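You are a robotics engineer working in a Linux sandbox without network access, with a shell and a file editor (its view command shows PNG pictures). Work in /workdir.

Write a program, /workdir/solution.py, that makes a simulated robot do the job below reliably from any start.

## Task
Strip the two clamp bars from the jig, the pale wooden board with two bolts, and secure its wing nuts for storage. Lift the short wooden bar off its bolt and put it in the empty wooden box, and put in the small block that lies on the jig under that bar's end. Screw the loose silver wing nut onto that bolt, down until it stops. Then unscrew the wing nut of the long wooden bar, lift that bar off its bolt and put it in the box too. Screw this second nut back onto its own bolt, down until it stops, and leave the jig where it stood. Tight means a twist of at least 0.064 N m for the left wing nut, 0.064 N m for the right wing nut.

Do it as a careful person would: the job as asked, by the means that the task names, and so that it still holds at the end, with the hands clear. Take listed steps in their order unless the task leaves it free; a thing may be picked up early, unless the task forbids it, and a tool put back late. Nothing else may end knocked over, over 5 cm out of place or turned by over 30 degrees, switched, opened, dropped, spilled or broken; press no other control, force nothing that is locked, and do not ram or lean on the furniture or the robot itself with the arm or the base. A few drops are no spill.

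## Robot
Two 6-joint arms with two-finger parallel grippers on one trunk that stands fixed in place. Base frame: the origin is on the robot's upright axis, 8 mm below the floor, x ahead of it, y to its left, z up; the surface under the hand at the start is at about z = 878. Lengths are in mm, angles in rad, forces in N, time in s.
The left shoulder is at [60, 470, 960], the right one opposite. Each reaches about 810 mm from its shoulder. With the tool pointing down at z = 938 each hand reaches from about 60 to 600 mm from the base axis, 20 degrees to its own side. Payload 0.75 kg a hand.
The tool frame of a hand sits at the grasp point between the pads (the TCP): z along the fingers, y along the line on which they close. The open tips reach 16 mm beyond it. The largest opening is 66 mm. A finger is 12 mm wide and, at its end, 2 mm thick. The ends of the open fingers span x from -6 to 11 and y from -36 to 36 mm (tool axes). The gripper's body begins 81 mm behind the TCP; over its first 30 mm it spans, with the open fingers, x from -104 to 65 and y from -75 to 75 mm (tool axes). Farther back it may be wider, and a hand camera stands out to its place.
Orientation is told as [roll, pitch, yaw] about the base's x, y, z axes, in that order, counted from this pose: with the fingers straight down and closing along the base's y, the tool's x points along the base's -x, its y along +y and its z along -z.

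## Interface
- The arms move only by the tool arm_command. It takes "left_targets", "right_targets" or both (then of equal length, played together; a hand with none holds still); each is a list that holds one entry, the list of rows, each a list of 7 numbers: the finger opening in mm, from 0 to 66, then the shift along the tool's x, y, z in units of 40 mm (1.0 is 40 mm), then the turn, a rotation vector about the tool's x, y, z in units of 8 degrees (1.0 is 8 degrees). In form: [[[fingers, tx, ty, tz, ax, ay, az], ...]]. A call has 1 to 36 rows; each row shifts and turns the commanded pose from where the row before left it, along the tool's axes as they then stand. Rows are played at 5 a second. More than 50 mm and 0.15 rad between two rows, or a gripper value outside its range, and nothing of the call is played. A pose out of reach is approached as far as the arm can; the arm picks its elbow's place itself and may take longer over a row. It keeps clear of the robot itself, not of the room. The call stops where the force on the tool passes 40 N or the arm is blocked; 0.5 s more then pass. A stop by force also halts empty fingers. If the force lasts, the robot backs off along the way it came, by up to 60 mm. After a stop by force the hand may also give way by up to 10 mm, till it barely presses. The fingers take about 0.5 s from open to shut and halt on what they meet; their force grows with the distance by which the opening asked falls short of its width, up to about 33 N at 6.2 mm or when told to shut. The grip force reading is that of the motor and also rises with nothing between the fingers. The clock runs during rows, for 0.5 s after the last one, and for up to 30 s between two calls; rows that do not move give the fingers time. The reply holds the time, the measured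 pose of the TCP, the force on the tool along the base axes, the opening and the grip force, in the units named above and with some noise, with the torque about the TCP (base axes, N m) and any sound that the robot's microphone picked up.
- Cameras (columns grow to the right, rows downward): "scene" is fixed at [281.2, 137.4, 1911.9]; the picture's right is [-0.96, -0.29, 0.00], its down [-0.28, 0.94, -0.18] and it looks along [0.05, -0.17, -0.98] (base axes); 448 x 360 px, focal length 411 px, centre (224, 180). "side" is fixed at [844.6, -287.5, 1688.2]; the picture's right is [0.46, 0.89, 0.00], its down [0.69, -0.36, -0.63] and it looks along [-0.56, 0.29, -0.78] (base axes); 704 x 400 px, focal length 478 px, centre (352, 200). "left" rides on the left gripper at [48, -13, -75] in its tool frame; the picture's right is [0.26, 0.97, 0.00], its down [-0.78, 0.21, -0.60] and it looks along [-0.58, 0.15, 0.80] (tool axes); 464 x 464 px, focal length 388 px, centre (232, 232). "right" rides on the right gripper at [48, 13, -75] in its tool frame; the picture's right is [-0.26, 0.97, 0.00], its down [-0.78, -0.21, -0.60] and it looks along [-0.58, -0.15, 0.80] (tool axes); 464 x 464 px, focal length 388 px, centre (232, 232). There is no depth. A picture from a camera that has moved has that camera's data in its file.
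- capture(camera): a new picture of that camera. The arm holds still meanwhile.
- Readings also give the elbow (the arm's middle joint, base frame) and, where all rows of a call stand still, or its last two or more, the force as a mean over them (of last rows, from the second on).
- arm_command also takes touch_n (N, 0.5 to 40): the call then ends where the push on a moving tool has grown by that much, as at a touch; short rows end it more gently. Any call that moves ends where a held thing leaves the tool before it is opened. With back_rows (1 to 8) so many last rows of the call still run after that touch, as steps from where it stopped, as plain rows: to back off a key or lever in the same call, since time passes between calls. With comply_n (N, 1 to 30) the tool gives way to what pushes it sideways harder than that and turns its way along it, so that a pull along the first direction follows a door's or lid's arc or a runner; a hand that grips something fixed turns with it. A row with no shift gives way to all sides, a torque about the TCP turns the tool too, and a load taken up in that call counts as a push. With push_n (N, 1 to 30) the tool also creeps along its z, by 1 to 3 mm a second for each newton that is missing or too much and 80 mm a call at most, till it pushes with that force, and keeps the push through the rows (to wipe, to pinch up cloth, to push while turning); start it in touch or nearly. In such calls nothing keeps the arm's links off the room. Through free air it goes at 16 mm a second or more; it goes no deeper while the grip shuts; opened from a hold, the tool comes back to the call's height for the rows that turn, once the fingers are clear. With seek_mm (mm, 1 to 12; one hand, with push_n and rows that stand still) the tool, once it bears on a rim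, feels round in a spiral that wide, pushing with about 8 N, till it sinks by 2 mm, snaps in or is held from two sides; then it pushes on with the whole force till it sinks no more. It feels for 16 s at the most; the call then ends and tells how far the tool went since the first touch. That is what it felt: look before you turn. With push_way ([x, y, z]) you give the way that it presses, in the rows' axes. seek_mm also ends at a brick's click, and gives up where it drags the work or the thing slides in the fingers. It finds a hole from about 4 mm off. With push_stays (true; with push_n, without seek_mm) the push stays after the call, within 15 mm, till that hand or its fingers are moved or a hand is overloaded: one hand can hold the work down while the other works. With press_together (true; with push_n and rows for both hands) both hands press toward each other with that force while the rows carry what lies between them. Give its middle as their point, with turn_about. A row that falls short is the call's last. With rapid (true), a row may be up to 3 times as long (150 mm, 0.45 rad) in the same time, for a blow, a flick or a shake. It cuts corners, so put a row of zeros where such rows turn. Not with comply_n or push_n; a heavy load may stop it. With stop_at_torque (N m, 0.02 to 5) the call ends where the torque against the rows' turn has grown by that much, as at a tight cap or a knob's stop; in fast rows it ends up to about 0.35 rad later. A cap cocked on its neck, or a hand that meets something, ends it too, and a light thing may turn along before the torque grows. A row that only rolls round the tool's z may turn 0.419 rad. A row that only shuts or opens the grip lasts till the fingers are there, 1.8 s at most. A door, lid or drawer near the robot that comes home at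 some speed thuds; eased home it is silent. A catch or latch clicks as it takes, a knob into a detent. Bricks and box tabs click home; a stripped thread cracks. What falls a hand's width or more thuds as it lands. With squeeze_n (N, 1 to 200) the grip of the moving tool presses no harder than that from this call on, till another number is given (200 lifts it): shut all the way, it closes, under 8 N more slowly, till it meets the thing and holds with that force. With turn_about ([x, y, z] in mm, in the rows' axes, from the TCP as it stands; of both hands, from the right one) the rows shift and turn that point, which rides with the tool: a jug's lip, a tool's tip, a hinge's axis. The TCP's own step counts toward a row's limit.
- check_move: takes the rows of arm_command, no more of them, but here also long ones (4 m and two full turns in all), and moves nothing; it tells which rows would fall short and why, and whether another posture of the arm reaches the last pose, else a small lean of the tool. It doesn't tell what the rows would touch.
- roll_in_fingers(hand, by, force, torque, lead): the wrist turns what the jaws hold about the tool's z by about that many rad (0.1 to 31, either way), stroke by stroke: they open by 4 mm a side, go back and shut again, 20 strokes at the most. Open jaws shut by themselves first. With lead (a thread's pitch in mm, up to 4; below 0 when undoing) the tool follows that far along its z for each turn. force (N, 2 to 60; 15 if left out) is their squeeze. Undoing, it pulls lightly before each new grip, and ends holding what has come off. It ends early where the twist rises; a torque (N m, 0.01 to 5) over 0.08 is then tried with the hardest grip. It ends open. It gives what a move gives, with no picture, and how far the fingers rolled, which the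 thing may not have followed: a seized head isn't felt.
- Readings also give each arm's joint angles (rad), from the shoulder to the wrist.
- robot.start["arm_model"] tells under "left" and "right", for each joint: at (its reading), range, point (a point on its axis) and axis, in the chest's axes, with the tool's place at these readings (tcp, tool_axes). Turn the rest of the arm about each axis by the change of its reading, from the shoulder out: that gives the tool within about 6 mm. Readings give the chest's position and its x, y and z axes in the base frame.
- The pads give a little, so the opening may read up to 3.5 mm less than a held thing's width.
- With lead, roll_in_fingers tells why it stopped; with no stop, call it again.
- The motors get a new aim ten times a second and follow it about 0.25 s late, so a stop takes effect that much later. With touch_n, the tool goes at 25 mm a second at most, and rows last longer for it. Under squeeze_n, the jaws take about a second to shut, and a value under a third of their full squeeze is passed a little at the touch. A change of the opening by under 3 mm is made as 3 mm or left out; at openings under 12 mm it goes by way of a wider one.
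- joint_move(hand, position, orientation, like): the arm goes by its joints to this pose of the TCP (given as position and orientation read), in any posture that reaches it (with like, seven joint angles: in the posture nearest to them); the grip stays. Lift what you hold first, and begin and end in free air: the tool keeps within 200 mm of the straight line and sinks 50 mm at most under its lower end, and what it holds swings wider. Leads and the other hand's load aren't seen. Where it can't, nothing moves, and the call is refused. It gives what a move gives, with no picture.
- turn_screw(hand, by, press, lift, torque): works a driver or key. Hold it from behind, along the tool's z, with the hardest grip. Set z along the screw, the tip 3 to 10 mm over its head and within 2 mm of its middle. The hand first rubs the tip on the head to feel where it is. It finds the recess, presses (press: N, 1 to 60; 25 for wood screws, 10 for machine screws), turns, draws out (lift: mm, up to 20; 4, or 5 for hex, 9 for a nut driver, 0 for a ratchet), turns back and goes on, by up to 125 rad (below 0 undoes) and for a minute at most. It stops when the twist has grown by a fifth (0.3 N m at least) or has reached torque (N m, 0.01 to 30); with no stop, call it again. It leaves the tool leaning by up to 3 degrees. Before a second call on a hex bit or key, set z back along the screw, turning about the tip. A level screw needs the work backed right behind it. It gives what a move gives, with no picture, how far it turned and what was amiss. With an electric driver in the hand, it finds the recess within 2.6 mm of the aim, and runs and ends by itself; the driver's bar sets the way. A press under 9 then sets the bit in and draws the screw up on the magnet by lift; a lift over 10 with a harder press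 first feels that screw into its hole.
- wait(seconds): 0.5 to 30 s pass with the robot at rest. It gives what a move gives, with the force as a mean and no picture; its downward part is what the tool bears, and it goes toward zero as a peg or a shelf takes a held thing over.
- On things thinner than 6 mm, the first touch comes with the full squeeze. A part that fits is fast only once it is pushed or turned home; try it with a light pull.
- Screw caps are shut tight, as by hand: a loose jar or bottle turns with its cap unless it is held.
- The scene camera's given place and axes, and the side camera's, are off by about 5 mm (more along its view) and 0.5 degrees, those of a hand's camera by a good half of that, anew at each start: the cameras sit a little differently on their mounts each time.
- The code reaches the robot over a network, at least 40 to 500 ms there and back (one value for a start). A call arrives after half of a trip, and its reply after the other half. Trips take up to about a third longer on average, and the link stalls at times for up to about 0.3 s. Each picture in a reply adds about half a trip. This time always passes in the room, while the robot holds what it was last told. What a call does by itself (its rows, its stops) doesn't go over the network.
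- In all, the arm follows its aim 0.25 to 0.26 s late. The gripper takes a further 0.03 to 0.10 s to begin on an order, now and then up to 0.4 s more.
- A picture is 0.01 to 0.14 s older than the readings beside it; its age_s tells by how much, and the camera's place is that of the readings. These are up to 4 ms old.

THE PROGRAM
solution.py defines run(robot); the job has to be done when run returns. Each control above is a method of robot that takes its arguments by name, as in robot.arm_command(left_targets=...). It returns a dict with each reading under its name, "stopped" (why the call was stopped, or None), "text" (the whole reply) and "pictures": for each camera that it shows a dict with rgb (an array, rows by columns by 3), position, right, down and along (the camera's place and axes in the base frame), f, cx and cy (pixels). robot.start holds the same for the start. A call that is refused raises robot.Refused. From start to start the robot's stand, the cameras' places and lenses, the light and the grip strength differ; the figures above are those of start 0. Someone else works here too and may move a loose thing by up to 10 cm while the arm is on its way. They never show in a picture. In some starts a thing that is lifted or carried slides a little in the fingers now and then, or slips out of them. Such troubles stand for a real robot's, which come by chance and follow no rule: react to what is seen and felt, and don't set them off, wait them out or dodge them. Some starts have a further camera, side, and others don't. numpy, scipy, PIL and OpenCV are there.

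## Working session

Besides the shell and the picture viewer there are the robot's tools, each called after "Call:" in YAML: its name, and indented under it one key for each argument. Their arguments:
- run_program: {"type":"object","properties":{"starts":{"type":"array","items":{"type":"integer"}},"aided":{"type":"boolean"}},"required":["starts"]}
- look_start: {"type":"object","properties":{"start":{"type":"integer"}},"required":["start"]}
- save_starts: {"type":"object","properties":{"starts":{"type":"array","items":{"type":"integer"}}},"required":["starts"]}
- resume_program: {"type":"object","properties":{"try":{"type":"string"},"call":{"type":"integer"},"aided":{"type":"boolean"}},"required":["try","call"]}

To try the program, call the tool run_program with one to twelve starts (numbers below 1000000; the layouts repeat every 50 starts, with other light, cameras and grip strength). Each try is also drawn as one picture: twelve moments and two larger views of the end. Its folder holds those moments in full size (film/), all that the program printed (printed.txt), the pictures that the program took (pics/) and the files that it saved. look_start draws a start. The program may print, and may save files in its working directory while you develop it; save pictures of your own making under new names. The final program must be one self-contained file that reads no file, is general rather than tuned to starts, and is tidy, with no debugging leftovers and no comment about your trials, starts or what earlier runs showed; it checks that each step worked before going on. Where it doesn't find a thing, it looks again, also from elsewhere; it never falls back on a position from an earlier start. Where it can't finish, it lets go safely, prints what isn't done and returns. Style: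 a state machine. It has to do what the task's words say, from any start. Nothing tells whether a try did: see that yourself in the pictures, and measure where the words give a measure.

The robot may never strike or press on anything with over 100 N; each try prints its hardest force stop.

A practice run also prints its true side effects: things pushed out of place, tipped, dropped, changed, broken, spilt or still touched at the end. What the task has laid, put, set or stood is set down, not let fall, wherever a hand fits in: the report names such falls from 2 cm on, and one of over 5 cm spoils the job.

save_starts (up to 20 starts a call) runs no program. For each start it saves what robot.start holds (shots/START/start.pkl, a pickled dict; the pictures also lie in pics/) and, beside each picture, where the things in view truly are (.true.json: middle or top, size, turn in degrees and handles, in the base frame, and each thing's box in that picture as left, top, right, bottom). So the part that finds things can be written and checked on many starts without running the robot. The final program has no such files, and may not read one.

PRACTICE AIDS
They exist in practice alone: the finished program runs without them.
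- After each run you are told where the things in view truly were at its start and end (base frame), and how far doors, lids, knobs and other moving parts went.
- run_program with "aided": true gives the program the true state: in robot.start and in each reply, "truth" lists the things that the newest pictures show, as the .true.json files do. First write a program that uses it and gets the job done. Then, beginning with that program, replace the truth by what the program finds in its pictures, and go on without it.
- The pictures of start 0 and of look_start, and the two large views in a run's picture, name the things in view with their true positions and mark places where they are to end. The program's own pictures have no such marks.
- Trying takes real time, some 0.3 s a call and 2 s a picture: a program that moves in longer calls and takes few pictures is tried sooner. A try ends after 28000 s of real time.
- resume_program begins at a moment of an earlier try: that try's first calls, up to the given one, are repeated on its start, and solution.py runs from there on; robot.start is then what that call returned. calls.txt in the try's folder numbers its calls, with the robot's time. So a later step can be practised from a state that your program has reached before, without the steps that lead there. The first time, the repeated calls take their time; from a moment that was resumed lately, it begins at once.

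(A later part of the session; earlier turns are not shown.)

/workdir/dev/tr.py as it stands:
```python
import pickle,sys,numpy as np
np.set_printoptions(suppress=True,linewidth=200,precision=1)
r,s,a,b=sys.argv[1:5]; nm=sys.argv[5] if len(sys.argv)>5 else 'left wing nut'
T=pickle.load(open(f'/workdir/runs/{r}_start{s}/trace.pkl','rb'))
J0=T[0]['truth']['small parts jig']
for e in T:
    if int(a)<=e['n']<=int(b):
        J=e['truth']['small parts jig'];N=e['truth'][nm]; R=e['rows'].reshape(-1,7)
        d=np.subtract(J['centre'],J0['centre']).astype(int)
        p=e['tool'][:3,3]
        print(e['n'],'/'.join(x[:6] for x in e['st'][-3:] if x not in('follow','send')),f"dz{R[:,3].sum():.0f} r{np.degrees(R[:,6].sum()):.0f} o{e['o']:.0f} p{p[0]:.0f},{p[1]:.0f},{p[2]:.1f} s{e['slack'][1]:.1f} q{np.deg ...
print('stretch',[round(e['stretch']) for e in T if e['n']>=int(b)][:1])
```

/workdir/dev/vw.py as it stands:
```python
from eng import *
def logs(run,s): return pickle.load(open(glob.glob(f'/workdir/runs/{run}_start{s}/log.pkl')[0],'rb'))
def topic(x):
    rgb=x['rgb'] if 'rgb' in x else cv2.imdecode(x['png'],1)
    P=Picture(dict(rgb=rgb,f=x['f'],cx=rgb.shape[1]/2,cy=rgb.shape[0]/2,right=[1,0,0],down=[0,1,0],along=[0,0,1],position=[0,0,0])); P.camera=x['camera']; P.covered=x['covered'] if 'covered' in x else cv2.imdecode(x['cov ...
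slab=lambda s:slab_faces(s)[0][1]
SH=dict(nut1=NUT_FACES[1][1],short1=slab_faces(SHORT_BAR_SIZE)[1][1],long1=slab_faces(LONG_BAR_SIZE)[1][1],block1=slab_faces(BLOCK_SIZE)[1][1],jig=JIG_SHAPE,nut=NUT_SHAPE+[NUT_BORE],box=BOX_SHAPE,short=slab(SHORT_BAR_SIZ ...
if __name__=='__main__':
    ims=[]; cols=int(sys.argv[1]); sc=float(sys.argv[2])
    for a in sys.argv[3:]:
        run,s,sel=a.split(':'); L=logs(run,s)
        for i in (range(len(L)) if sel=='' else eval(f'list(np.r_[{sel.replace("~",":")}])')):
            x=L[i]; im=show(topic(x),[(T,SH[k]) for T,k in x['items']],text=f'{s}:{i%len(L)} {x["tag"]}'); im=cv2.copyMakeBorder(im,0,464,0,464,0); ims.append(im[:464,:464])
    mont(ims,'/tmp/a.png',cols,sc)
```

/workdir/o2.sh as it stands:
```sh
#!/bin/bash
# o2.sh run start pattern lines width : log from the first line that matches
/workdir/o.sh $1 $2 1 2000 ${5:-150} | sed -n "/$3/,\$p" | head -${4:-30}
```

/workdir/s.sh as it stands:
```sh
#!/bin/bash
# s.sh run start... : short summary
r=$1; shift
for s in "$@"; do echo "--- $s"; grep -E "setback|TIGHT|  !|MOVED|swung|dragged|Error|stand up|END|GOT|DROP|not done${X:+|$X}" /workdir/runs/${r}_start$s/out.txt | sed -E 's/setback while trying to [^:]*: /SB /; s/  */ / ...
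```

```bash
cd /workdir && cat dev/dbg.py | head -150; cat o.sh; ./o2.sh 031 205 'screw the' 60 170
```

```text
# ---- debug wrappers round the real job
TN={'short bar':'short hold-down bar','long bar':'long hold-down bar','block':'heel block','right wing nut':'right wing nut','left wing nut':'left wing nut'}
KIND={'short bar':'short','long bar':'long','block':'block'}
def hook(cls,name,after=None,before=None):
    f=getattr(cls,name)
    def g(*a,**k):
        if before: before(*a,**k)
        r=f(*a,**k)
        if after: after(r,*a,**k)
        return r
    setattr(cls,name,g)
T0=time.time()
def T(): return f'{SPY.n}/{SPY.t:.0f}'
def jigT():
    Q=TRUTH['small parts jig']; y=np.radians(Q['yaw']+90); y=wrap(y,np.pi); R=turn(UP*y)@BOARD_ON_TABLE[:3,:3]; return pose(np.array(Q['centre'])-R@[0,0,18.],R)
def err(b,th):
    if not TRUTH or TN[th.name] not in TRUTH or th.pose is None: return ''
    t=TRUTH[TN[th.name]]; d=apply(WORLD[0],th.middle)-t['centre']; return f"e{d[0]:.0f},{d[1]:.0f},{d[2]:.0f} t{t['tilt']}"
WORLD=[np.eye(4)]
def kp(P,tag,b,*ths): return keep(P,tag,(b.jig,'jig'),*[(t.pose,KIND.get(t.name,'nut')+'1'*t.face) for t in ths])
def a_cal(r,arm,P,so,J):
    if TRUTH: WORLD[0]=jigT()@inverse(J)
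    print('cal',keep(P,'cal',(J,'jig')),arm.side,r,np.degrees(arm.errors[:6]),arm.errors[6:])
hook(Arm,'calibrate_joints',a_cal)
for _n in('see_on_bolt','see_again','see_lying'):
    hook(Bench,_n,lambda r,b,P,th,*a,_n=_n:print(' ',kp(P,_n,b,th),_n[4:],th.name,'' if r else 'NO',sw(),err(b,th)))
FITS=[None]
hook(Fit,'polish',lambda r,*a,**k:FITS.__setitem__(0,r))
hook(Bench,'see_held',lambda r,b,P,th,tool:print(' ',kp(P,'held',b,th),'held','' if r else 'NO',fs(FITS[0]),th.held[:3,3],f'{np.degrees(th.held[0,2]):.0f}',err(b,th)))
hook(Bench,'see_box',lambda r,b,P,g,reach,**k:print(' ',keep(P,'box',(b.box if r else g,'box')),'box','' if r else 'NO',sw(),apply(WORLD[0]@b.box,(0,0,30))-TRUTH['kit box']['centre'] if r and TRUTH else ''))
def a_jig(r,b,P,side,reach=0.,through=None):
    if through is None: print(' ',kp(P,'jig',b),'jig','' if r else 'NO',sw(),drift(b),jigd())
hook(Bench,'see_jig',a_jig)
def drift(b): d=step_between(b.home,b.jig); return f'({d[0]:.0f},{d[1]:.0f},{d[2]:.1f} y{np.degrees(d[5]):.0f})'
FB=[]
hook(Bench,'fit_bolt',lambda r,b,P,s,*a:FB.append(f"{keep(P,'stays',(r.pose@pose(-BOLTS[s]-UP*BOLT_HEIGHT),'jig'),(b.nuts[s].pose,'nut'))} m{r.merit:.3f} s{r.support:.2f} {(r.pose-b.bolt(s,BOLT_HEIGHT))[2,3]:.1f}"))
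hook(Turner,'leaves_bolt',lambda r,t:print('  free',r,*FB,f'nut {t.height:.1f}',nutT(t.nut),jigd()),lambda t:FB.clear())
hook(Porter,'brace',lambda r,p,s:print(T(),'brace',p.helper and (p.helper.side,p.helper.force,apply(inverse(p.bench.jig)@p.helper.tool,(3,0,16))),jigd()))
def nutT(n):
    if not TRUTH: return ''
    N,Q=TRUTH[n.name],TRUTH['small parts jig']; return f"T{apply(inverse(jigT()),N['centre'])[2]-8:.0f} r{int(N['yaw']-Q['yaw'])%360} t{N['tilt']}"
NL=dict(k=0,ev='',all=False,h=0)
hook(Arm,'lower',before=lambda *a,**k:NL.update(ev=NL['ev']+'L')); hook(Arm,'trim',before=lambda *a,**k:NL.update(ev=NL['ev']+'t'))
def a_nut(r,b,P,n,*x):
    NL['k']+=1; s=sw(); h=b.height(n); a=JOB.porter.arm
    if not r or NL['k']%16==0 or h>52.5 or h<28.3 or NL['all'] or abs(h-NL['h'])>2.5 or abs(heading(b.jig)-NL['y'])>.05:
        print(' ',kp(P,'nut',b,n),T(),'' if r else 'NO '+s,f"h{NL['h']:.1f}>{h:.1f}",nutT(n),apply(inverse(a.tool),n.pose[:3,3]),NL['ev'][-8:],jigd() or drift(b)); NL['ev']=''
hook(Bench,'see_nut_on_bolt',a_nut,lambda b,P,n,*x:NL.update(h=b.height(n),y=heading(b.jig)))
hook(Porter,'pick',lambda r,p,arm,g:print(T(),'picked',g.thing.name,arm.side[0],g.lean,arm.opening,g.thing.held[:3,3],jigd()))
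def b_rel(p,play):
    th=p.load; t=TRUTH.get(TN[th.name],{}); NL['z']=t.get('centre',[0,0,0])[2]; NL['th']=th
def a_rel(r,p,play):
    th=NL['th']; t=TRUTH.get(TN[th.name],{}); print(T(),'released; fell',NL['z']-t.get('centre',[0,0,0])[2],f'believed {p.bench.headroom(apply(th.pose,th.underside)):.1f}',err(p.bench,th),jigd())
hook(Porter,'release',a_rel,b_rel)
for _n in('stow','screw_down','unscrew','restore_jig'):
    hook(Job,_n,before=lambda j,x=None,_n=_n:print('==',T(),f'real {time.time()-T0:.0f} cpu {time.process_time():.0f}',_n,getattr(x,'name',x)))
hook(Porter,'drag_jig',lambda r,p,s,d:print(T(),'dragged',p.arm.side[0],s[0],d[:2].round(),jigd()))
hook(Porter,'swing_jig',lambda r,p,a:print(T(),'swung',f'{np.degrees(a):.0f}',jigd()))
hook(Porter,'stand_up',before=lambda p,n:print(T(),'stand up'))
def a_send(r,a,rows,**k):
    if 'trail' in NL: NL['trail'].append(f'{a.opening:.0f}:{jigd()[4:]}' if jigd()!=NL.get('jd') else '.'); NL['jd']=jigd()
hook(Arm,'send',a_send)
TRACE=[]
import sys
def a_trace(r,a,rows,**k):
    f=sys._getframe(2); st=[]
    while f: st.append(f.f_code.co_name); f=f.f_back
    b=JOB.bench; TRACE.append(dict(n=SPY.n,t=SPY.t,st=[x for x in st[::-1] if x not in('g','<lambda>')][-6:],side=a.side,rows=np.array(rows),q=a.joints,tool=a.tool,slack=a.slack.copy(),f=a.force,tw=a.twist,o=a.opening,jig=b.jig,things={t.name:t.pose for t in b.things},truth={k:TRUTH.get(k) for k in list(TN.values())+['small parts jig','kit box']},stretch=a.stretch(a.tool)))
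hook(Arm,'send',a_trace)
_dump=dump
def dump(): _dump(); pickle.dump(TRACE,open('trace.pkl','wb'))
hook(Turner,'stroke',lambda r,t,*a:r or print('   rough stroke',T(),f'{t.height:.1f}'))
TW=[]
hook(Turner,'feel',lambda r,t,o:TW.append(f'{100*r:.0f}'))
hook(Turner,'tighten',lambda r,t:print('   TIGHT',T(),nutT(t.nut),f'h{t.height:.1f}',' '.join(TW[:10]),'|',len(TW)-10,' '.join(TW[-12:])),lambda t:TW.clear())
def a_bm(r,b,P):
    s=sw(); e=apply(WORLD[0]@b.box,(0,0,30))-TRUTH['kit box']['centre'] if TRUTH else np.zeros(3)
    if r or np.linalg.norm(e)>16: print(' ',keep(P,'moved',(b.box_from_above,'box')),'BOX MOVED',r,s,e)
hook(Bench,'box_moved',a_bm,lambda *a:SW.clear())
def main(robot):
    global JOB
    JOB=Job(robot); JOB.run(); print('END',T(),jigd())
#!/bin/bash
# o.sh run start from to
grep -v '^cal' /workdir/runs/$1_start$2/out.txt | sed "s/\.0,/,/g; s/\.0\]/]/g; s/; the commanded pose is now the measured one//; s/ (left hand)//; s/ (right hand)//; s/the held thing left the tool/LEFT/; s/  */ /g" | sed -n "${3:-1},${4:-40}p" | cut -c1-${5:-170}
setback while trying to screw the loose nut down: the fingers did not close on the right wing nut
== 123/210 real 258 cpu 43 screw_down right
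 33 jig m0.38 s0.91 v0.55 (-2,1,-0.3 y0) jig 0,0,0 y0 t5
 34 jig m0.43 s0.86 v0.65 (-1,0,-0.1 y0) jig 0,0,0 y0 t5
 35 on_bolt right wing nut NO m0.03 s0.09 v1.00 ; m0.17 s0.28 v1.00 e-1,-5,2 t0
 36 lying right wing nut m0.41 s0.68 v1.00 ; m0.29 s0.29 v1.00 e-2,2,1 t0
 37 again right wing nut m0.41 s0.65 v1.00 e-2,2,1 t0
 38 again right wing nut m0.44 s0.73 v1.00 e-1,1,2 t0
 39 again right wing nut m0.46 s0.65 v1.00 e-1,1,2 t0
143/250 picked right wing nut r 0.0 28.2 [-0.5 0. 19.2] jig 0,0,0 y0 t5
 40 held m0.41 s0.66 v0.86 [-0. 0.2 19.4] -1 e-1,-0,2 t4
150/259 released; fell 0.0 believed -0.0 e-0,-0,-0 t5 jig 0,0,0 y0 t5
 41 again right wing nut m0.39 s0.57 v1.00 e-0,-0,-0 t5
 42 again right wing nut m0.36 s0.54 v1.00 e0,-0,-0 t5
164/280 picked right wing nut l 0.0 25.7 [ 0.2 0. 16.6] jig 0,0,0 y0 t5
166/286 brace None jig 0,0,0 y0 t5
 43 jig m0.16 s0.84 v0.27 (-0,2,0.4 y0) jig 0,0,0 y0 t5
 44 held m0.33 s0.46 v0.81 [-1. 1.6 11.2] 3 e-0,0,-1 t6
setback while trying to screw the loose nut down: the right wing nut sits askew in the hand
 45 held m0.35 s0.54 v0.79 [-0.6 1.8 10.7] 1 e1,-0,-1 t12
178/305 released; fell 5.0 believed -0.0 e-1,-1,-1 t5 jig 2,3,0 y0 t5
== 178/305 real 496 cpu 66 screw_down right
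 46 jig m0.26 s0.94 v0.35 (2,3,-1.0 y0) jig 2,3,0 y0 t5
 47 again right wing nut m0.39 s0.62 v1.00 e1,-0,-1 t5
 48 again right wing nut m0.43 s0.64 v1.00 e0,0,-0 t5
192/322 picked right wing nut l 0.0 28.2 [ 0.8 0. 19. ] jig 2,3,0 y0 t5
194/329 brace None jig 2,3,0 y0 t5
 49 jig m0.16 s0.81 v0.28 (2,4,0.2 y0) jig 2,3,0 y0 t5
 50 held m0.39 s0.61 v0.87 [ 0.5 0. 20.3] 1 e0,1,-1 t4
 51 jig m0.17 s0.84 v0.27 (2,4,0.2 y0) jig 2,3,0 y0 t5
 52 held m0.40 s0.61 v0.87 [ 0.3 0. 20.4] 1 e1,1,-1 t5
 free False 53 m0.026 s0.31 8.0 nut 67.7 T68 r137 t4 jig -2,10,0 y-1 t5
 54 216/356 NO m0.06 s0.18 v1.00 ; m0.12 s0.63 v0.23 ; m-0.03 s0.10 v1.00 h53.0>53.0 T-1 r302 t5 [ 3.1 3.7 21.2] LttLttLL jig -2,10,0 y-1 t5
 55 217/356 NO m0.07 s0.21 v1.00 ; m0.13 s0.77 v0.21 ; m0.03 s0.10 v1.00 h53.0>53.0 T-1 r302 t5 [ 7.8 2. 19.3] jig -2,10,0 y-1 t5
setback while trying to screw the loose nut down: the right wing nut is not where it should be on its bolt
== 217/356 real 556 cpu 73 screw_down right
 56 jig m0.26 s0.94 v0.35 (-2,10,-0.8 y-0) jig -2,10,0 y-1 t5
 57 jig m0.23 s0.97 v0.29 (-3,10,-1.3 y-0) jig -2,10,0 y-1 t5
 58 on_bolt right wing nut NO m0.02 s0.11 v1.00 ; m0.07 s0.11 v1.00 e-45,-23,49 t5
 59 lying right wing nut m0.33 s0.53 v1.00 ; m0.23 s0.35 v1.00 e0,1,-1 t5
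 60 again right wing nut m0.44 s0.64 v1.00 e1,1,-0 t5
setback while trying to screw the loose nut down: no hand can get hold of the right wing nut
== 228/377 real 580 cpu 83 screw_down right
 61 jig m0.27 s0.94 v0.36 (-2,10,-0.9 y-0) jig -2,10,0 y-1 t5
 62 jig m0.24 s0.96 v0.31 (-3,10,-1.6 y-0) jig -2,10,0 y-1 t5
 63 on_bolt right wing nut NO m0.01 s0.18 v1.00 ; m0.07 s0.11 v1.00 e1,1,-0 t5
 64 lying right wing nut m0.35 s0.57 v1.00 ; m0.30 s0.37 v1.00 e1,1,-1 t5
 65 again right wing nut m0.44 s0.66 v1.00 e1,1,-0 t5
setback while trying to screw the loose nut down: no hand can get hold of the right wing nut
== 237/395 real 609 cpu 94 screw_down right
 66 jig m0.27 s0.94 v0.36 (-2,10,-1.0 y-0) jig -2,10,0 y-1 t5
 67 jig m0.24 s0.96 v0.31 (-2,10,-1.4 y-0) jig -2,10,0 y-1 t5
 68 on_bolt right wing nut NO m0.02 s0.13 v1.00 ; m0.06 s0.10 v1.00 e1,1,-0 t5
 69 lying right wing nut m0.38 s0.63 v1.00 ; m0.29 s0.42 v1.00 e1,1,-0 t5
 70 again right wing nut m0.41 s0.62 v1.00 e1,1,-0 t5
setback while trying to screw the loose nut down: no hand can get hold of the right wing nut
== 246/412 real 633 cpu 104 screw_down right
 71 jig m0.27 s0.94 v0.36 (-2,10,-0.8 y-0) jig -2,10,0 y-1 t5
 72 jig m0.24 s0.96 v0.31 (-2,10,-1.5 y-0) jig -2,10,0 y-1 t5
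 73 on_bolt right wing nut NO m0.03 s0.12 v1.00 ; m0.05 s0.12 v1.00 e1,1,-0 t5
```

```bash
cd /workdir/dev && python vw.py 4 0.8 031:205:49,52,53,54,58,59,60,35
```

```text
(no output)
```

View /tmp/a.png

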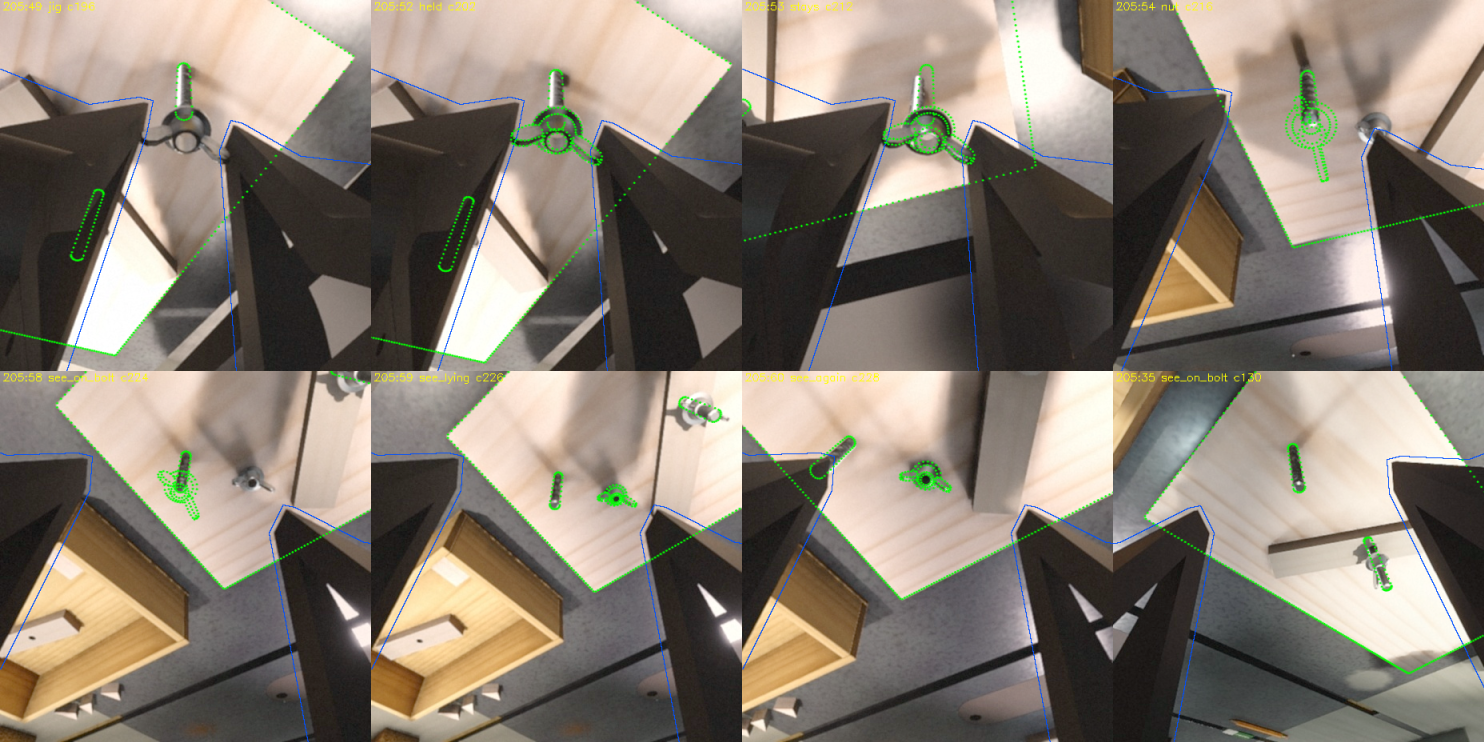

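```bash
cd /workdir/dev && python tr.py 031 205 200 217 'right wing nut' | cut -c1-210
```

```text
200 lower/trim dz-0 r0 o28 p390,7,957.4 s-0.3 q41.70 f-1 J2,3,0 y0 t5 N377,18,947 t4
201 lower/trim dz-0 r0 o28 p389,6,957.5 s-0.5 q41.69 f4 J2,3,0 y0 t5 N377,16,947 t5
203 lower/move dz13 r0 o28 p390,5,957.2 s-0.5 q41.64 f-7 J2,3,0 y0 t5 N378,15,947 t5
204 line_u/lower/ease dz-6 r-0 o28 p390,5,959.5 s1.0 q41.69 f2 J2,3,0 y0 t5 N378,15,950 t5
205 lower/trim dz0 r-0 o28 p390,5,959.5 s0.4 q41.69 f1 J2,3,0 y0 t5 N378,15,950 t5
206 lower/trim dz0 r-0 o28 p389,6,959.4 s0.4 q41.69 f-2 J2,3,0 y0 t5 N377,17,949 t5
207 lower/move dz18 r0 o28 p389,9,951.1 s0.4 q41.97 f13 J2,3,0 y0 t5 N377,19,941 t4
208 put_on/lower/ease dz-6 r-0 o28 p389,9,951.1 s1.0 q41.95 f15 J2,3,0 y0 t5 N377,19,941 t4
209 attemp/screw_/put_on dz3 r317 o28 p388,7,951.0 s0.4 q41.73 f12 J-2,10,0 y-1 t5 N376,17,941 t5
210 tug/move dz-14 r-0 o28 p389,8,960.4 s0.4 q42.15 f-8 J-2,10,0 y-1 t5 N377,19,951 t4
211 tug/move dz-25 r-1 o28 p387,6,965.6 s0.6 q42.16 f-4 J-2,10,0 y-1 t5 N375,17,956 t4
213 lower/move dz17 r0 o28 p388,6,950.7 s-1.0 q42.12 f6 J-2,10,0 y-1 t5 N376,17,941 t4
214 comes_/lower/ease dz6 r0 o28 p388,6,950.7 s-1.0 q41.84 f-5 J-2,10,0 y-1 t5 N376,17,941 t4
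215 screw_/put_on/comes_ dz0 r-180 o50 p388,7,950.6 s-0.4 q41.84 f0 J-2,10,0 y-1 t5 N417,46,890 t5
stretch [588]
```

```bash
cd /workdir && N=14 ./s.sh 031 210 214 220 223 233 3 11 46 16 27 31; tail -5 runs/031_start27/printed.txt | cut -c1-200
```

```text
--- 210
TIGHT 547/876 T26 r44 t5 h26.6 n58 7 16 10 15 12 17
TIGHT 1207/1994 T26 r117 t5 h26.6 n48 6 13 14 9 13 19
1224/2028 dragged l l [-13. 6.] 2,2,0 y-5 t5
1235/2046 swung 5 -13,0,0 y0 t5
1252/2071 dragged l l [12. 1.] -6,-1,0 y1 t5
END 1257/2080 -6,-1,0 y1 t5
--- 214
33/61 dragged l r [-20. 31.] -14,29,0 y-5 t5
TIGHT 621/1034 T27 r64 t5 h26.3 n57 6 8 16 17 12 13
637/1063 dragged l l [ 7. -20.] -3,0,0 y2 t5
SB the left wing nut sits askew in the hand
TIGHT 1492/2454 T26 r129 t5 h26.7 n58 2 11 15 17 13 16
1512/2492 dragged l l [-29. 6.] 5,-2,0 y-14 t5
1523/2512 swung 14 -38,0,0 y-2 t5
1539/2537 dragged l l [38. 1.] -9,3,0 y1 t5
1555/2559 dragged l l [ 8. -2.] -8,0,0 y3 t5
END 1560/2567 -8,0,0 y3 t5
--- 220
30/54 dragged l r [-5. 20.] -4,18,0 y-2 t5
TIGHT 479/768 T27 r258 t5 h26.7 n45 4 5 11 18 18 16
TIGHT 1155/1904 T26 r158 t5 h26.8 n45 5 6 5 10 20 20
1173/1937 dragged l l [-19. -10.] 6,-1,0 y-10 t5
1185/1958 swung 10 -26,0,0 y0 t5
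1198/1978 dragged l l [26. -0.] -9,1,0 y2 t5
1211/1996 dragged l l [ 7. -1.] -6,0,0 y2 t5
END 1216/2004 -6,0,0 y2 t5
--- 223
29/70 dragged r r [-42. -17.] -35,-19,0 y-4 t5
SB the right wing nut sits askew in the hand
TIGHT 538/982 T27 r348 t5 h26.3 n60 5 9 17 12 15 14
555/1023 dragged l l [-10. 47.] -38,33,0 y-10 t5
! 926 1707.1 [' 6 (left hand): FORCE at 40 N
TIGHT 1282/2284 T26 r147 t5 h26.6 n52 6 9 14 15 16 16
1296/2319 swung 14 -60,13,0 y-6 t5
1311/2344 dragged l l [ 62. -12.] -7,1,0 y-5 t5
1323/2366 swung 5 -27,1,0 y1 t5
1337/2389 dragged l l [26. 0.] -8,2,0 y5 t5
END 1342/2398 -8,2,0 y5 t5
--- 233
SB the right wing nut sits askew in the hand
TIGHT 492/738 T27 r253 t5 h26.3 n57 -1 5 9 15 14 14
SB the left wing nut is not where it should be on its bolt
832/1284 stand up
SB the left wing nut is no longer where it was
850/1317 stand up
SB the left wing nut is no longer where it was
868/1348 stand up
SB the left wing nut is no longer where it was
879/1372 stand up
TIGHT 1244/1908 T26 r341 t5 h26.0 n45 0 4 1 11 17 19
1259/1936 dragged l l [14. -4.] -6,1,0 y1 t5
END 1264/1943 -6,1,0 y1 t5
--- 3
! 29 58.0 [' 6 (left hand): LEFT
SB the short bar slipped out of the hand
== GOT 51/89 1
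== DROP [ -49. -135. 89.] [ -59. -145. 7.] 5
== GOT 75/129 0
== DROP [-62. -83. 49.] [-73. -90. 7.] 5
== GOT 99/167 0
== DROP [ -36. -100. 80.] [ -55. -103. 6.] 5
== GOT 124/210 0
== DROP [ 3. -124. 92.] [-68. -60. 6.] 5
== GOT 156/288 0
== DROP [ -66. -141. 64.] [ -74. -141. 7.] 5
== GOT 179/326 0
== DROP [ -64. -148. 85.] [-106. -155. 5.] 170
--- 11
== GOT 30/58 0
== DROP [ -57. -150. 69.] [ -62. -149. 5.] 5
== GOT 56/100 0
== DROP [ -62. -139. 101.] [ -62. -139. 102.] 19
== GOT 80/137 0
== DROP [ -53. -184. 73.] [ -72. -189. 1.] 150
2 SB the short bar is no longer where it was
SB the fingers did not close on the short bar
END 124/251
--- 46
== GOT 30/56 0
== DROP [-39. -90. 87.] [-43. -98. 6.] 5
== GOT 53/86 0
== DROP [-61. -76. 35.] [-67. -80. 6.] 5
== GOT 76/122 0
== DROP [ -64. -157. 75.] [ -85. -158. 6.] 175
== GOT 101/158 0
== DROP [ -36. -155. 82.] [ -54. -159. 6.] 175
== GOT 124/196 0
== DROP [ -20. -146. 90.] [ -52. -192. 4.] 11
== GOT 170/277 0
== DROP [ -32. -122. 78.] [ -56. -120. 6.] 5
== GOT 197/322 0
== DROP [ -42. -146. 101.] [ -57. -160. 7.] 5
--- 16
== GOT 62/141 0
== DROP [ -8. -191. 70.] [ -17. -198. -5.] 90
! 91 197.9 [' 3 (left hand): FORCE at 40 N
SB the fingers did not close on the block
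SB no hand can get hold of the block
SB the fingers did not close on the block
END 167/351
--- 27
== GOT 30/66 0
== DROP [ -51. -161. 83.] [ -73. -187. 5.] 10
== GOT 57/118 0
== DROP [ -25. -131. 96.] [-177. -115. -812.] 168
--- 31
== GOT 85/136 0
== DROP [ -25. -104. 84.] [ -50. -101. 7.] 5
== GOT 109/165 0
== DROP [ 2. -158. 79.] [ 0. -151. 7.] 5
== GOT 133/193 0
== DROP [ -6. -102. 82.] [ -38. -102. 10.] 94
== GOT 156/221 0
== DROP [-63. -95. 56.] [-119. -116. 3.] 90
== GOT 181/256 0
== DROP [-63. -75. 51.] [-107. -74. 8.] 83
== GOT 203/299 0
! 206 306.6 ['heard: thud, thud']
== DROP [ -69. -140. 53.] [ -69. -140. 53.] 90
2 SB the block is no longer where it was
```

```bash
cd /workdir && cat dev/n2.py dev/n1.py; grep -h -c "slipped" runs/0[12]*_start*/out.txt 2>/dev/null | sort | uniq -c; grep "slipped" runs/*_start*/out.txt | cut -c1-170
```

```text
_main=main
def main(robot):
    global JOB
    if layout() not in (3,11,46,16,27,31): return _main(robot)
    JOB=j=Job(robot); j.survey(); b,p=j.bench,j.porter; n=b.short_bar; rnd=np.random.default_rng(layout()+100)
    if layout() in (16,31): j.attempt(lambda:j.stow(b.short_bar),'x'); n=b.block
    def fix():
        j.set_up('right'); j.locate(n)
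        p.take(n,lambda a,g:0.)
    for k in range(16):
        for a in range(3):
            if j.attempt(fix,'fix'): break
        else: break
        print('== GOT',T(),a)
        y=rnd.uniform(-205,-120) if p.arm.side=='right' else rnd.uniform(-165,-70)
        at=b.jig@flat_pose(rnd.uniform(-70,0),y,rnd.uniform(25,60))
        p.travel(p.arm.leaned(p.arm.upright(at[:3,3]+UP*18,rnd.uniform(-1.5,1.5)))); p.arm.grip(50); n.pose=p.arm.tool@n.held; p.load=n.held=None; n.missing=True
        robot.capture(camera='scene'); t=TRUTH[TN[n.name]]; print('== DROP',apply(inverse(b.jig),n.middle).round(),apply(inverse(jigT()),t['centre']).round(),t['tilt'])
    print('END',T())
_main=main
def main(robot):
    global JOB
    if layout() not in (3,11,46): return _main(robot)
    JOB=j=Job(robot); j.survey(); b,p=j.bench,j.porter; n=b.nuts['right']; rnd=np.random.default_rng(layout())
    j.attempt(lambda:j.stow(b.short_bar),'x'); j.attempt(lambda:j.stow(b.block),'x')
    def fix():
        j.set_up('right'); j.locate(n)
        if n.face: p.stand_up(n)
        p.take(n,lambda a,g:0. if g.lean==0 else NEVER)
    for k in range(7):
        for a in range(4):
            if j.attempt(fix,'fix'): break
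        else: break
        print('== GOT',T(),a)
        at=b.jig@flat_pose(rnd.uniform(-90,20),rnd.choice([rnd.uniform(-170,-90),rnd.uniform(30,120)]),rnd.uniform(30,70))
        p.travel(p.arm.leaned(p.arm.upright(at[:3,3]+UP*18,rnd.uniform(-2,2)))); p.arm.grip(40); n.pose=p.arm.tool@n.held; p.load=n.held=None; n.missing=True
        robot.capture(camera='scene'); t=TRUTH[n.name]; print('== DROP',apply(inverse(jigT()),t['centre']),t['tilt'])
    print('END',T())
     64 0
      5 1
      2 2
runs/017_start30/out.txt:setback while trying to put the short bar in the box: the short bar slipped out of the hand
runs/019_start30/out.txt:setback while trying to put the short bar in the box: the short bar slipped out of the hand
runs/027_start30/out.txt:setback while trying to put the short bar in the box: the short bar slipped out of the hand
runs/027_start7/out.txt:setback while trying to put the short bar in the box: the short bar slipped out of the hand
runs/027_start7/out.txt:setback while trying to put the short bar in the box: the short bar slipped out of the hand
runs/028_start23/out.txt:setback while trying to unscrew the long bar's nut: the left wing nut slipped out of the hand
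runs/028_start30/out.txt:setback while trying to put the short bar in the box: the short bar slipped out of the hand
runs/028_start30/out.txt:setback while trying to put the long bar in the box: the long bar slipped out of the hand
runs/028_start35/out.txt:setback while trying to unscrew the long bar's nut: the left wing nut slipped out of the hand
runs/030_start104/out.txt:setback while trying to put the long bar in the box: the long bar slipped out of the hand
runs/030_start123/out.txt:setback while trying to unscrew the long bar's nut: the left wing nut slipped out of the hand
runs/031_start3/out.txt:setback while trying to fix: the short bar slipped out of the hand
```

```bash
cd /workdir && grep -n "free\|setback" runs/031_start233/out.txt | cut -c1-170 | head -20; ./o2.sh 031 233 'left wing nut is not where' 50 130; grep -B14 "left wing nut is not where" runs/031_start233/out.txt | cut -c1-170
```

```text
54:setback while trying to screw the loose nut down: the right wing nut sits askew in the hand
67:  free False 48 m0.026 s0.31 16.3 nut 74.0 T62 r138 t6 jig -2,-3,11 y0 t6
88:setback while trying to unscrew the long bar's nut: the left wing nut is not where it should be on its bolt
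114:setback while trying to screw the second nut back down: the left wing nut is no longer where it was
124:setback while trying to screw the second nut back down: the left wing nut is no longer where it was
133:setback while trying to screw the second nut back down: the left wing nut is no longer where it was
156:  free False 109 m0.045 s0.61 10.5 nut 64.3 T50 r220 t6 jig -19,0,13 y0 t6
setback while trying to unscrew the long bar's nut: the left wing nut is not where it should be on its bolt
== 761/1166 real 1502 cpu 132 unscrew left
 63 jig m0.23 s0.94 v0.31 (-15,-0,0.0 y-1) jig -14,0,0 y-2 t5
 64 jig m0.20 s0.94 v0.26 (-14,-1,-0.1 y-1) jig -14,0,0 y-2 t5
 65 on_bolt left wing nut NO m0.07 s0.21 v1.00 ; m0.15 s0.21 v1.00 e68,47,63 t113
 66 lying left wing nut m0.21 s0.25 v0.91 ; m0.42 s0.62 v0.87 e0,-2,4 t113
 67 again left wing nut m0.39 s0.49 v1.00 e-0,-0,4 t113
== 774/1197 real 1531 cpu 141 stow long bar
 68 jig m0.23 s0.89 v0.33 (-14,0,-0.0 y-2) jig -14,0,0 y-2 t5
 69 again long bar m0.60 s0.77 v1.00 e3,-1,-0 t5
 70 again long bar m0.47 s0.85 v0.72 e4,-2,-0 t5
791/1220 picked long bar l 0.0 26.9 [-0.9 0. 18. ] jig -13,-1,0 y-2 t5
 71 held m0.39 s0.74 v0.65 [-2.2 -0. 17.4] 0 e-2,-4,-1 t2
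799/1232 released; fell 1.0 believed 0.0 e-0,-4,1 t5 jig -13,-1,0 y-2 t5
 72 again long bar m0.53 s0.74 v1.00 e-1,-3,1 t5
 73 again long bar m0.37 s0.73 v0.73 e-0,-2,-0 t5
814/1256 picked long bar r -20.0 26.8 [ 4. 0. 19.6] jig -13,-1,0 y-2 t5
 74 held m0.42 s0.95 v0.64 [ 3.7 0.2 18.5] -20 e-2,-3,0 t2
823/1269 released; fell 9.0 believed 0.0 e-1,-3,-1 t0 jig -13,-1,0 y-2 t5
 75 box m0.60 s0.81 v1.00 [-2.4 0.7 -0. ]
 76 again long bar m0.71 s0.61 v1.00 e-4,-1,-0 t0
== 827/1274 real 1598 cpu 151 screw_down left
 77 jig m0.24 s0.93 v0.34 (-13,-1,-0.1 y-2) jig -13,-1,0 y-2 t5
832/1284 stand up
 78 again left wing nut m0.44 s0.45 v1.00 e0,-0,4 t113
 79 again left wing nut NO m0.39 s0.39 v1.00 e0,-0,4 t113
setback while trying to screw the second nut back down: the left wing nut is no longer where it was
== 839/1298 real 1619 cpu 158 screw_down left
 80 jig m0.23 s0.91 v0.33 (-14,-2,-0.4 y-2) jig -13,-1,0 y-2 t5
 81 jig m0.21 s0.91 v0.29 (-13,-2,-0.5 y-2) jig -13,-1,0 y-2 t5
 82 on_bolt left wing nut NO m0.06 s0.14 v1.00 ; m0.09 s0.21 v1.00 e0,-1,4 t113
 83 lying left wing nut m0.20 s0.23 v0.99 ; m0.36 s0.55 v0.89 e0,-0,4 t113
 84 again left wing nut m0.40 s0.53 v1.00 e0,0,4 t113
850/1317 stand up
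 85 again left wing nut m0.44 s0.47 v1.00 e0,0,4 t113
 86 again left wing nut NO m0.36 s0.40 v1.00 e0,0,4 t113
setback while trying to screw the second nut back down: the left wing nut is no longer where it was
== 857/1330 real 1653 cpu 172 screw_down left
 87 jig m0.23 s0.91 v0.34 (-13,-1,-0.1 y-2) jig -13,-1,0 y-2 t5
 88 jig m0.21 s0.91 v0.29 (-13,-2,-0.5 y-2) jig -13,-1,0 y-2 t5
 89 on_bolt left wing nut NO m0.06 s0.20 v1.00 ; m0.11 s0.16 v1.00 e0,0,4 t113
 90 lying left wing nut m0.18 s0.27 v1.00 ; m0.35 s0.55 v0.90 e0,0,4 t113
 91 again left wing nut m0.39 s0.46 v1.00 e1,0,4 t113
868/1348 stand up
 92 again left wing nut NO m0.43 s0.44 v1.00 e1,0,4 t113
setback while trying to screw the second nut back down: the left wing nut is no longer where it was
== 870/1356 real 1683 cpu 185 screw_down left
 93 jig m0.23 s0.93 v0.34 (-13,-1,-0.3 y-2) jig -13,-1,0 y-2 t5
 94 jig m0.21 s0.92 v0.29 (-13,-2,-0.3 y-2) jig -13,-1,0 y-2 t5
 95 on_bolt left wing nut NO m0.05 s0.16 v1.00 ; m0.07 s0.12 v1.00 e1,-0,4 t113
  53 492/738  h26.7>26.3 T27 r253 t5 [ 0.4 -0.2 21. ]  jig -14,-4,0 y-2 t5
   TIGHT 492/738 T27 r253 t5 h26.3 2 -0 1 2 1 0 2 2 3 -0 | 57 2 5 5 6 7 3 -1 5 9 15 14 14
== 492/738 real 978 cpu 93 unscrew left
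  54 jig  m0.22 s0.92 v0.31 (-14,-4,-0.1 y-2) jig -14,-4,0 y-2 t5
504/764 brace ('right', array([-3.2, -4. , 15.8]), array([ -73.8, -160.2,    0.3])) jig -14,-3,0 y-2 t5
  55 506/765  h27.5>26.6 T26 r0 t5 [-0.2  1.1 43.3]  jig -14,-3,0 y-2 t5
  56 517/779  h26.8>26.6 T26 r39 t5 [ 3.1  0.  20. ] Ltt jig -14,-3,0 y-2 t5
  57 523/787  h26.8>26.4 T26 r78 t5 [-0.6 -1.4 20.5] t jig -14,-3,0 y-2 t5
  58 542/818  h30.3>29.9 T29 r79 t5 [ 0.   1.  20.7]  jig -11,-3,0 y-3 t5
   rough stroke 639/975 41.4
  59 712/1084  h47.1>47.4 T49 r77 t5 [ 1.5 -0.6 17.6] ttLttLtt jig -12,0,0 y-2 t5
  60 755/1157  h53.1>52.6 T54 r261 t5 [-0.3  1.9 18. ] t jig -14,1,0 y-2 t5
  61 760/1166 NO m0.13 s0.23 v1.00 ; m0.09 s0.81 v0.14 ; m0.01 s0.15 v1.00 h53.2>53.2 T-4 r241 t113 [-0.5  2.5 18.6]  jig -14,1,0 y-2 t5
  62 761/1166 NO m0.13 s0.25 v1.00 ; m0.10 s0.85 v0.14 ; m0.05 s0.17 v1.00 h53.2>53.2 T-4 r241 t113 [-0.6  1.3 19.1]  jig -14,1,0 y-2 t5
setback while trying to unscrew the long bar's nut: the left wing nut is not where it should be on its bolt
```

```bash
cd /workdir && ls runs/031_start27; tail -4 runs/031_start27/out.txt | cut -c1-200; tail -3 runs/031_start27/calls.txt | cut -c1-200; tail -4 runs/031_start31/out.txt | cut -c1-200; grep -h " free " runs/03*_start*/out.txt | awk '{print $2, $4,$5,$6, $7=="nut"?"":$8" "$9" "$12" "$13, $0}' | sed -E 's/  free.* nut / nut /' | cut -c1-110 | sort | head -90
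```

```text
calls.txt
film
film.png
out.txt
pics
printed.txt
solution.py
  18 lying short bar NO m0.26 s0.53 v0.70 ; m0.46 s0.44 v0.97 e58,-69,975 t0
  19 lying short bar NO m0.27 s0.29 v1.00 ; m0.35 s0.39 v1.00 e58,-69,975 t0
  20 lying short bar NO m0.25 s0.41 v1.00 ; m0.32 s0.33 v1.00 e58,-69,975 t0
  21 lying short bar NO m0.28 s0.43 v1.00 ; m0.40 s0.28 v1.00 e58,-69,975 t0
86 214.5 s arm_command
87 216.8 s arm_command
88 217.1 s capture
  64 lying block  m0.37 s0.60 v1.00 ; m0.42 s0.62 v1.00 e183,-62,-52 t90
  65 again block  m0.30 s0.54 v1.00 e180,-70,-52 t90
setback while trying to fix: no hand can get hold of the block
END 256/412
False m0.026 s0.31 16.3   nut 74.0 T62 r138 t6 jig -2,-3,11 y0 t6
False m0.026 s0.31 8.0   nut 67.7 T68 r137 t4 jig -2,10,0 y-1 t5
False m0.042 s0.52 17.2   nut 72.9 T61 r323 t5 jig -2,-4,9 y0 t5
False m0.045 s0.61 10.5   nut 64.3 T50 r220 t6 jig -19,0,13 y0 t6
False m0.046 s0.52 10.1   nut 64.6 T56 r154 t4 jig -6,18,6 y-2 t4
False m0.050 s0.63 12.4   nut 72.4 T49 r33 t8 jig 11,-4,21 y-2 t8
False m0.055 s0.84 3.7   nut 57.1 T53 r45 t5 jig -37,23,3 y-4 t4
False m0.057 s0.53 9.9   nut 66.7 T59 r321 t5 jig -15,30,7 y-4 t5
False m0.057 s0.80 1.3 m0.037 s0.58 m0.053 s0.82  nut 66.0 T51 r27 t11 jig -1,-7,16 y1 t11
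False m0.067 s0.72 12.8   nut 65.8 T49 r50 t6 jig 10,12,14 y-4 t6
False m0.084 s0.93 6.1   nut 60.4 T56 r252 t5 jig -36,-16,3 y-6 t5
False m0.107 s0.79 18.3   nut 67.9 T51 r164 t7 jig -6,-9,16 y2 t7
False m0.114 s0.77 14.6   nut 66.3 T51 r163 t6 jig 12,-5,14 y-1 t6
True m0.064 s0.86 -1.0 m0.110 s0.87 m0.039 s0.56  nut 70.4 T73 r247 t21 jig -34,-16,0 y-5 t5
True m0.066 s0.73 0.6 m0.072 s0.75 m0.058 s0.61  nut 66.9 T67 r358 t3 jig -39,24,0 y-5 t5
True m0.079 s0.79 0.6 m0.083 s0.83 m0.065 s0.69  nut 72.0 T72 r7 t5 jig 16,11,0 y-6 t5
True m0.111 s0.76 -1.2 m0.116 s0.76 m0.100 s0.72  nut 68.4 T68 r351 t4 jig 18,-5,0 y-4 t5
True m0.119 s0.82 0.3 m0.117 s0.77 m0.095 s0.70  nut 72.9 T72 r343 t4 jig -1,-8,0 y1 t5
free m0.01 s0.21 v0.13 nut 72.4 t9 jig   96 free False m0.01 s0.21 v0.13 3.7 nut 72.4 T47 r33 t9 jig -72,91,26
free m0.01 s0.22 v0.13 nut 65.2 t8 jig   109 free False m0.01 s0.22 v0.13 1.7 nut 65.2 T48 r214 t8 jig -60,42,
free m0.02 s0.30 v0.12 nut 73.0 t9 jig   101 free False m0.02 s0.30 v0.12 14.7 nut 73.0 T48 r46 t9 jig -23,36,
free m0.03 s0.36 v0.15 nut 71.0 t5 jig   38 free False m0.03 s0.36 v0.15 12.6 nut 71.0 T61 r144 t5 jig -5,-1,9
free m0.04 s0.46 v0.14 nut 66.5 t5 jig   44 free False m0.04 s0.46 v0.14 12.0 nut 66.5 T59 r137 t5 jig -9,6,8 
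free m0.05 s0.58 v0.12 nut 58.4 t6 jig   63 free False m0.05 s0.58 v0.12 10.1 nut 58.4 T50 r9 t6 jig -31,33,8 
free m0.05 s0.58 v0.14 nut 63.1 t3 jig   42 free False m0.05 s0.58 v0.14 13.5 nut 63.1 T58 r324 t3 jig -4,0,7 
free m0.05 s0.62 v0.10 nut 66.1 t8 jig   77 free False m0.05 s0.62 v0.10 7.0 nut 66.1 T51 r209 t8 jig 4,-2,14 
free m0.05 s0.74 v0.10 nut 61.3 t6 jig   83 free False m0.05 s0.74 v0.10 8.8 nut 61.3 T50 r31 t6 jig -19,0,12 
free m0.05 s0.74 v0.10 nut 63.8 t6 jig   78 free False m0.05 s0.74 v0.10 9.6 nut 63.8 T50 r201 t6 jig -11,2,13
free m0.05 s0.80 v0.10 nut 63.2 t6 jig   71 free False m0.05 s0.80 v0.10 5.5 nut 63.2 T52 r29 t6 jig -4,4,11 y
free m0.06 s0.50 v0.17 nut 71.2 t5 jig   43 free False m0.06 s0.50 v0.17 15.2 nut 71.2 T61 r131 t5 jig -4,4,9 
free m0.06 s0.59 v0.16 nut 66.7 t5 jig   41 free False m0.06 s0.59 v0.16 12.0 nut 66.7 T58 r130 t5 jig -4,1,7 
free m0.06 s0.64 v0.13 nut 66.8 t8 jig   64 free False m0.06 s0.64 v0.13 6.3 nut 66.8 T50 r190 t8 jig -26,33,1
free m0.06 s0.64 v0.14 nut 69.3 t4 jig   70 free True m0.06 s0.64 v0.14 1.6 nut 69.3 T70 r0 t4 jig -17,31,0 y-
free m0.06 s0.65 v0.13 nut 68.7 t9 jig   65 free True m0.06 s0.65 v0.13 3.9 nut 68.7 T51 r8 t9 jig -25,31,18 y
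free m0.06 s0.68 v0.13 nut 73.9 t5 jig   77 free True m0.06 s0.68 v0.13 -0.2 nut 73.9 T76 r189 t5 jig -28,32,0
free m0.06 s0.71 v0.12 nut 55.7 t5 jig   68 free False m0.06 s0.71 v0.12 1.9 nut 55.7 T53 r180 t5 jig -15,30,2
free m0.06 s0.73 v0.11 nut 63.5 t6 jig   92 free False m0.06 s0.73 v0.11 9.2 nut 63.5 T50 r24 t6 jig -7,1,12 y
free m0.06 s0.79 v0.11 nut 66.7 t32 jig   98 free True m0.06 s0.79 v0.11 0.9 nut 66.7 T72 r220 t32 jig -52,39,
free m0.06 s0.84 v0.10 nut 66.3 t7 jig   77 free False m0.06 s0.84 v0.10 6.1 nut 66.3 T51 r29 t7 jig -4,5,15 y
free m0.07 s0.93 v0.10 nut 66.2 t5 jig   44 free False m0.07 s0.93 v0.10 15.2 nut 66.2 T60 r254 t5 jig -20,-15
free m0.08 s0.67 v0.17 nut 68.3 t4 jig   64 free True m0.08 s0.67 v0.17 1.5 nut 68.3 T69 r348 t4 jig -63,88,0 
free m0.08 s0.94 v0.12 nut 67.9 t5 jig   44 free False m0.08 s0.94 v0.12 15.5 nut 67.9 T60 r251 t5 jig -33,-22
free m0.09 s0.91 v0.12 nut 56.2 t5 jig   43 free False m0.09 s0.91 v0.12 1.1 nut 56.2 T54 r243 t5 jig -35,-24,
free m0.09 s0.91 v0.13 nut 58.8 t5 jig   37 free False m0.09 s0.91 v0.13 6.0 nut 58.8 T56 r250 t5 jig -2,-5,3 
free m0.10 s0.89 v0.14 nut 75.2 t6 jig   38 free True m0.10 s0.89 v0.14 -0.7 nut 75.2 T73 r245 t6 jig -35,-24,
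free m0.11 s0.81 v0.18 nut 70.8 t5 jig   59 free True m0.11 s0.81 v0.18 1.0 nut 70.8 T71 r347 t5 jig 2,6,0 y0 
free m0.12 s0.86 v0.18 nut 65.5 t6 jig   57 free False m0.12 s0.86 v0.18 13.7 nut 65.5 T51 r169 t6 jig -1,4,12
free m0.12 s0.86 v0.19 nut 64.0 t6 jig   57 free False m0.12 s0.86 v0.19 13.7 nut 64.0 T52 r166 t6 jig -14,-4,
free m0.13 s0.85 v0.19 nut 68.3 t5 jig   59 free True m0.13 s0.85 v0.19 -0.2 nut 68.3 T68 r344 t5 jig -8,-4,0 
free m0.14 s0.91 v0.19 nut 66.4 t4 jig   58 free True m0.14 s0.91 v0.19 -0.2 nut 66.4 T66 r158 t4 jig -10,15,0
free m0.14 s0.92 v0.19 nut 67.9 t5 jig   53 free True m0.14 s0.92 v0.19 -1.0 nut 67.9 T68 r344 t5 jig 0,0,0 y2
free m0.14 s0.92 v0.19 nut 68.8 t6 jig   59 free True m0.14 s0.92 v0.19 -1.8 nut 68.8 T68 r160 t6 jig 10,-5,0 
free m0.15 s0.93 v0.20 nut 70.9 t5 jig   57 free True m0.15 s0.93 v0.20 -0.8 nut 70.9 T71 r334 t5 jig 3,5,0 y0
```

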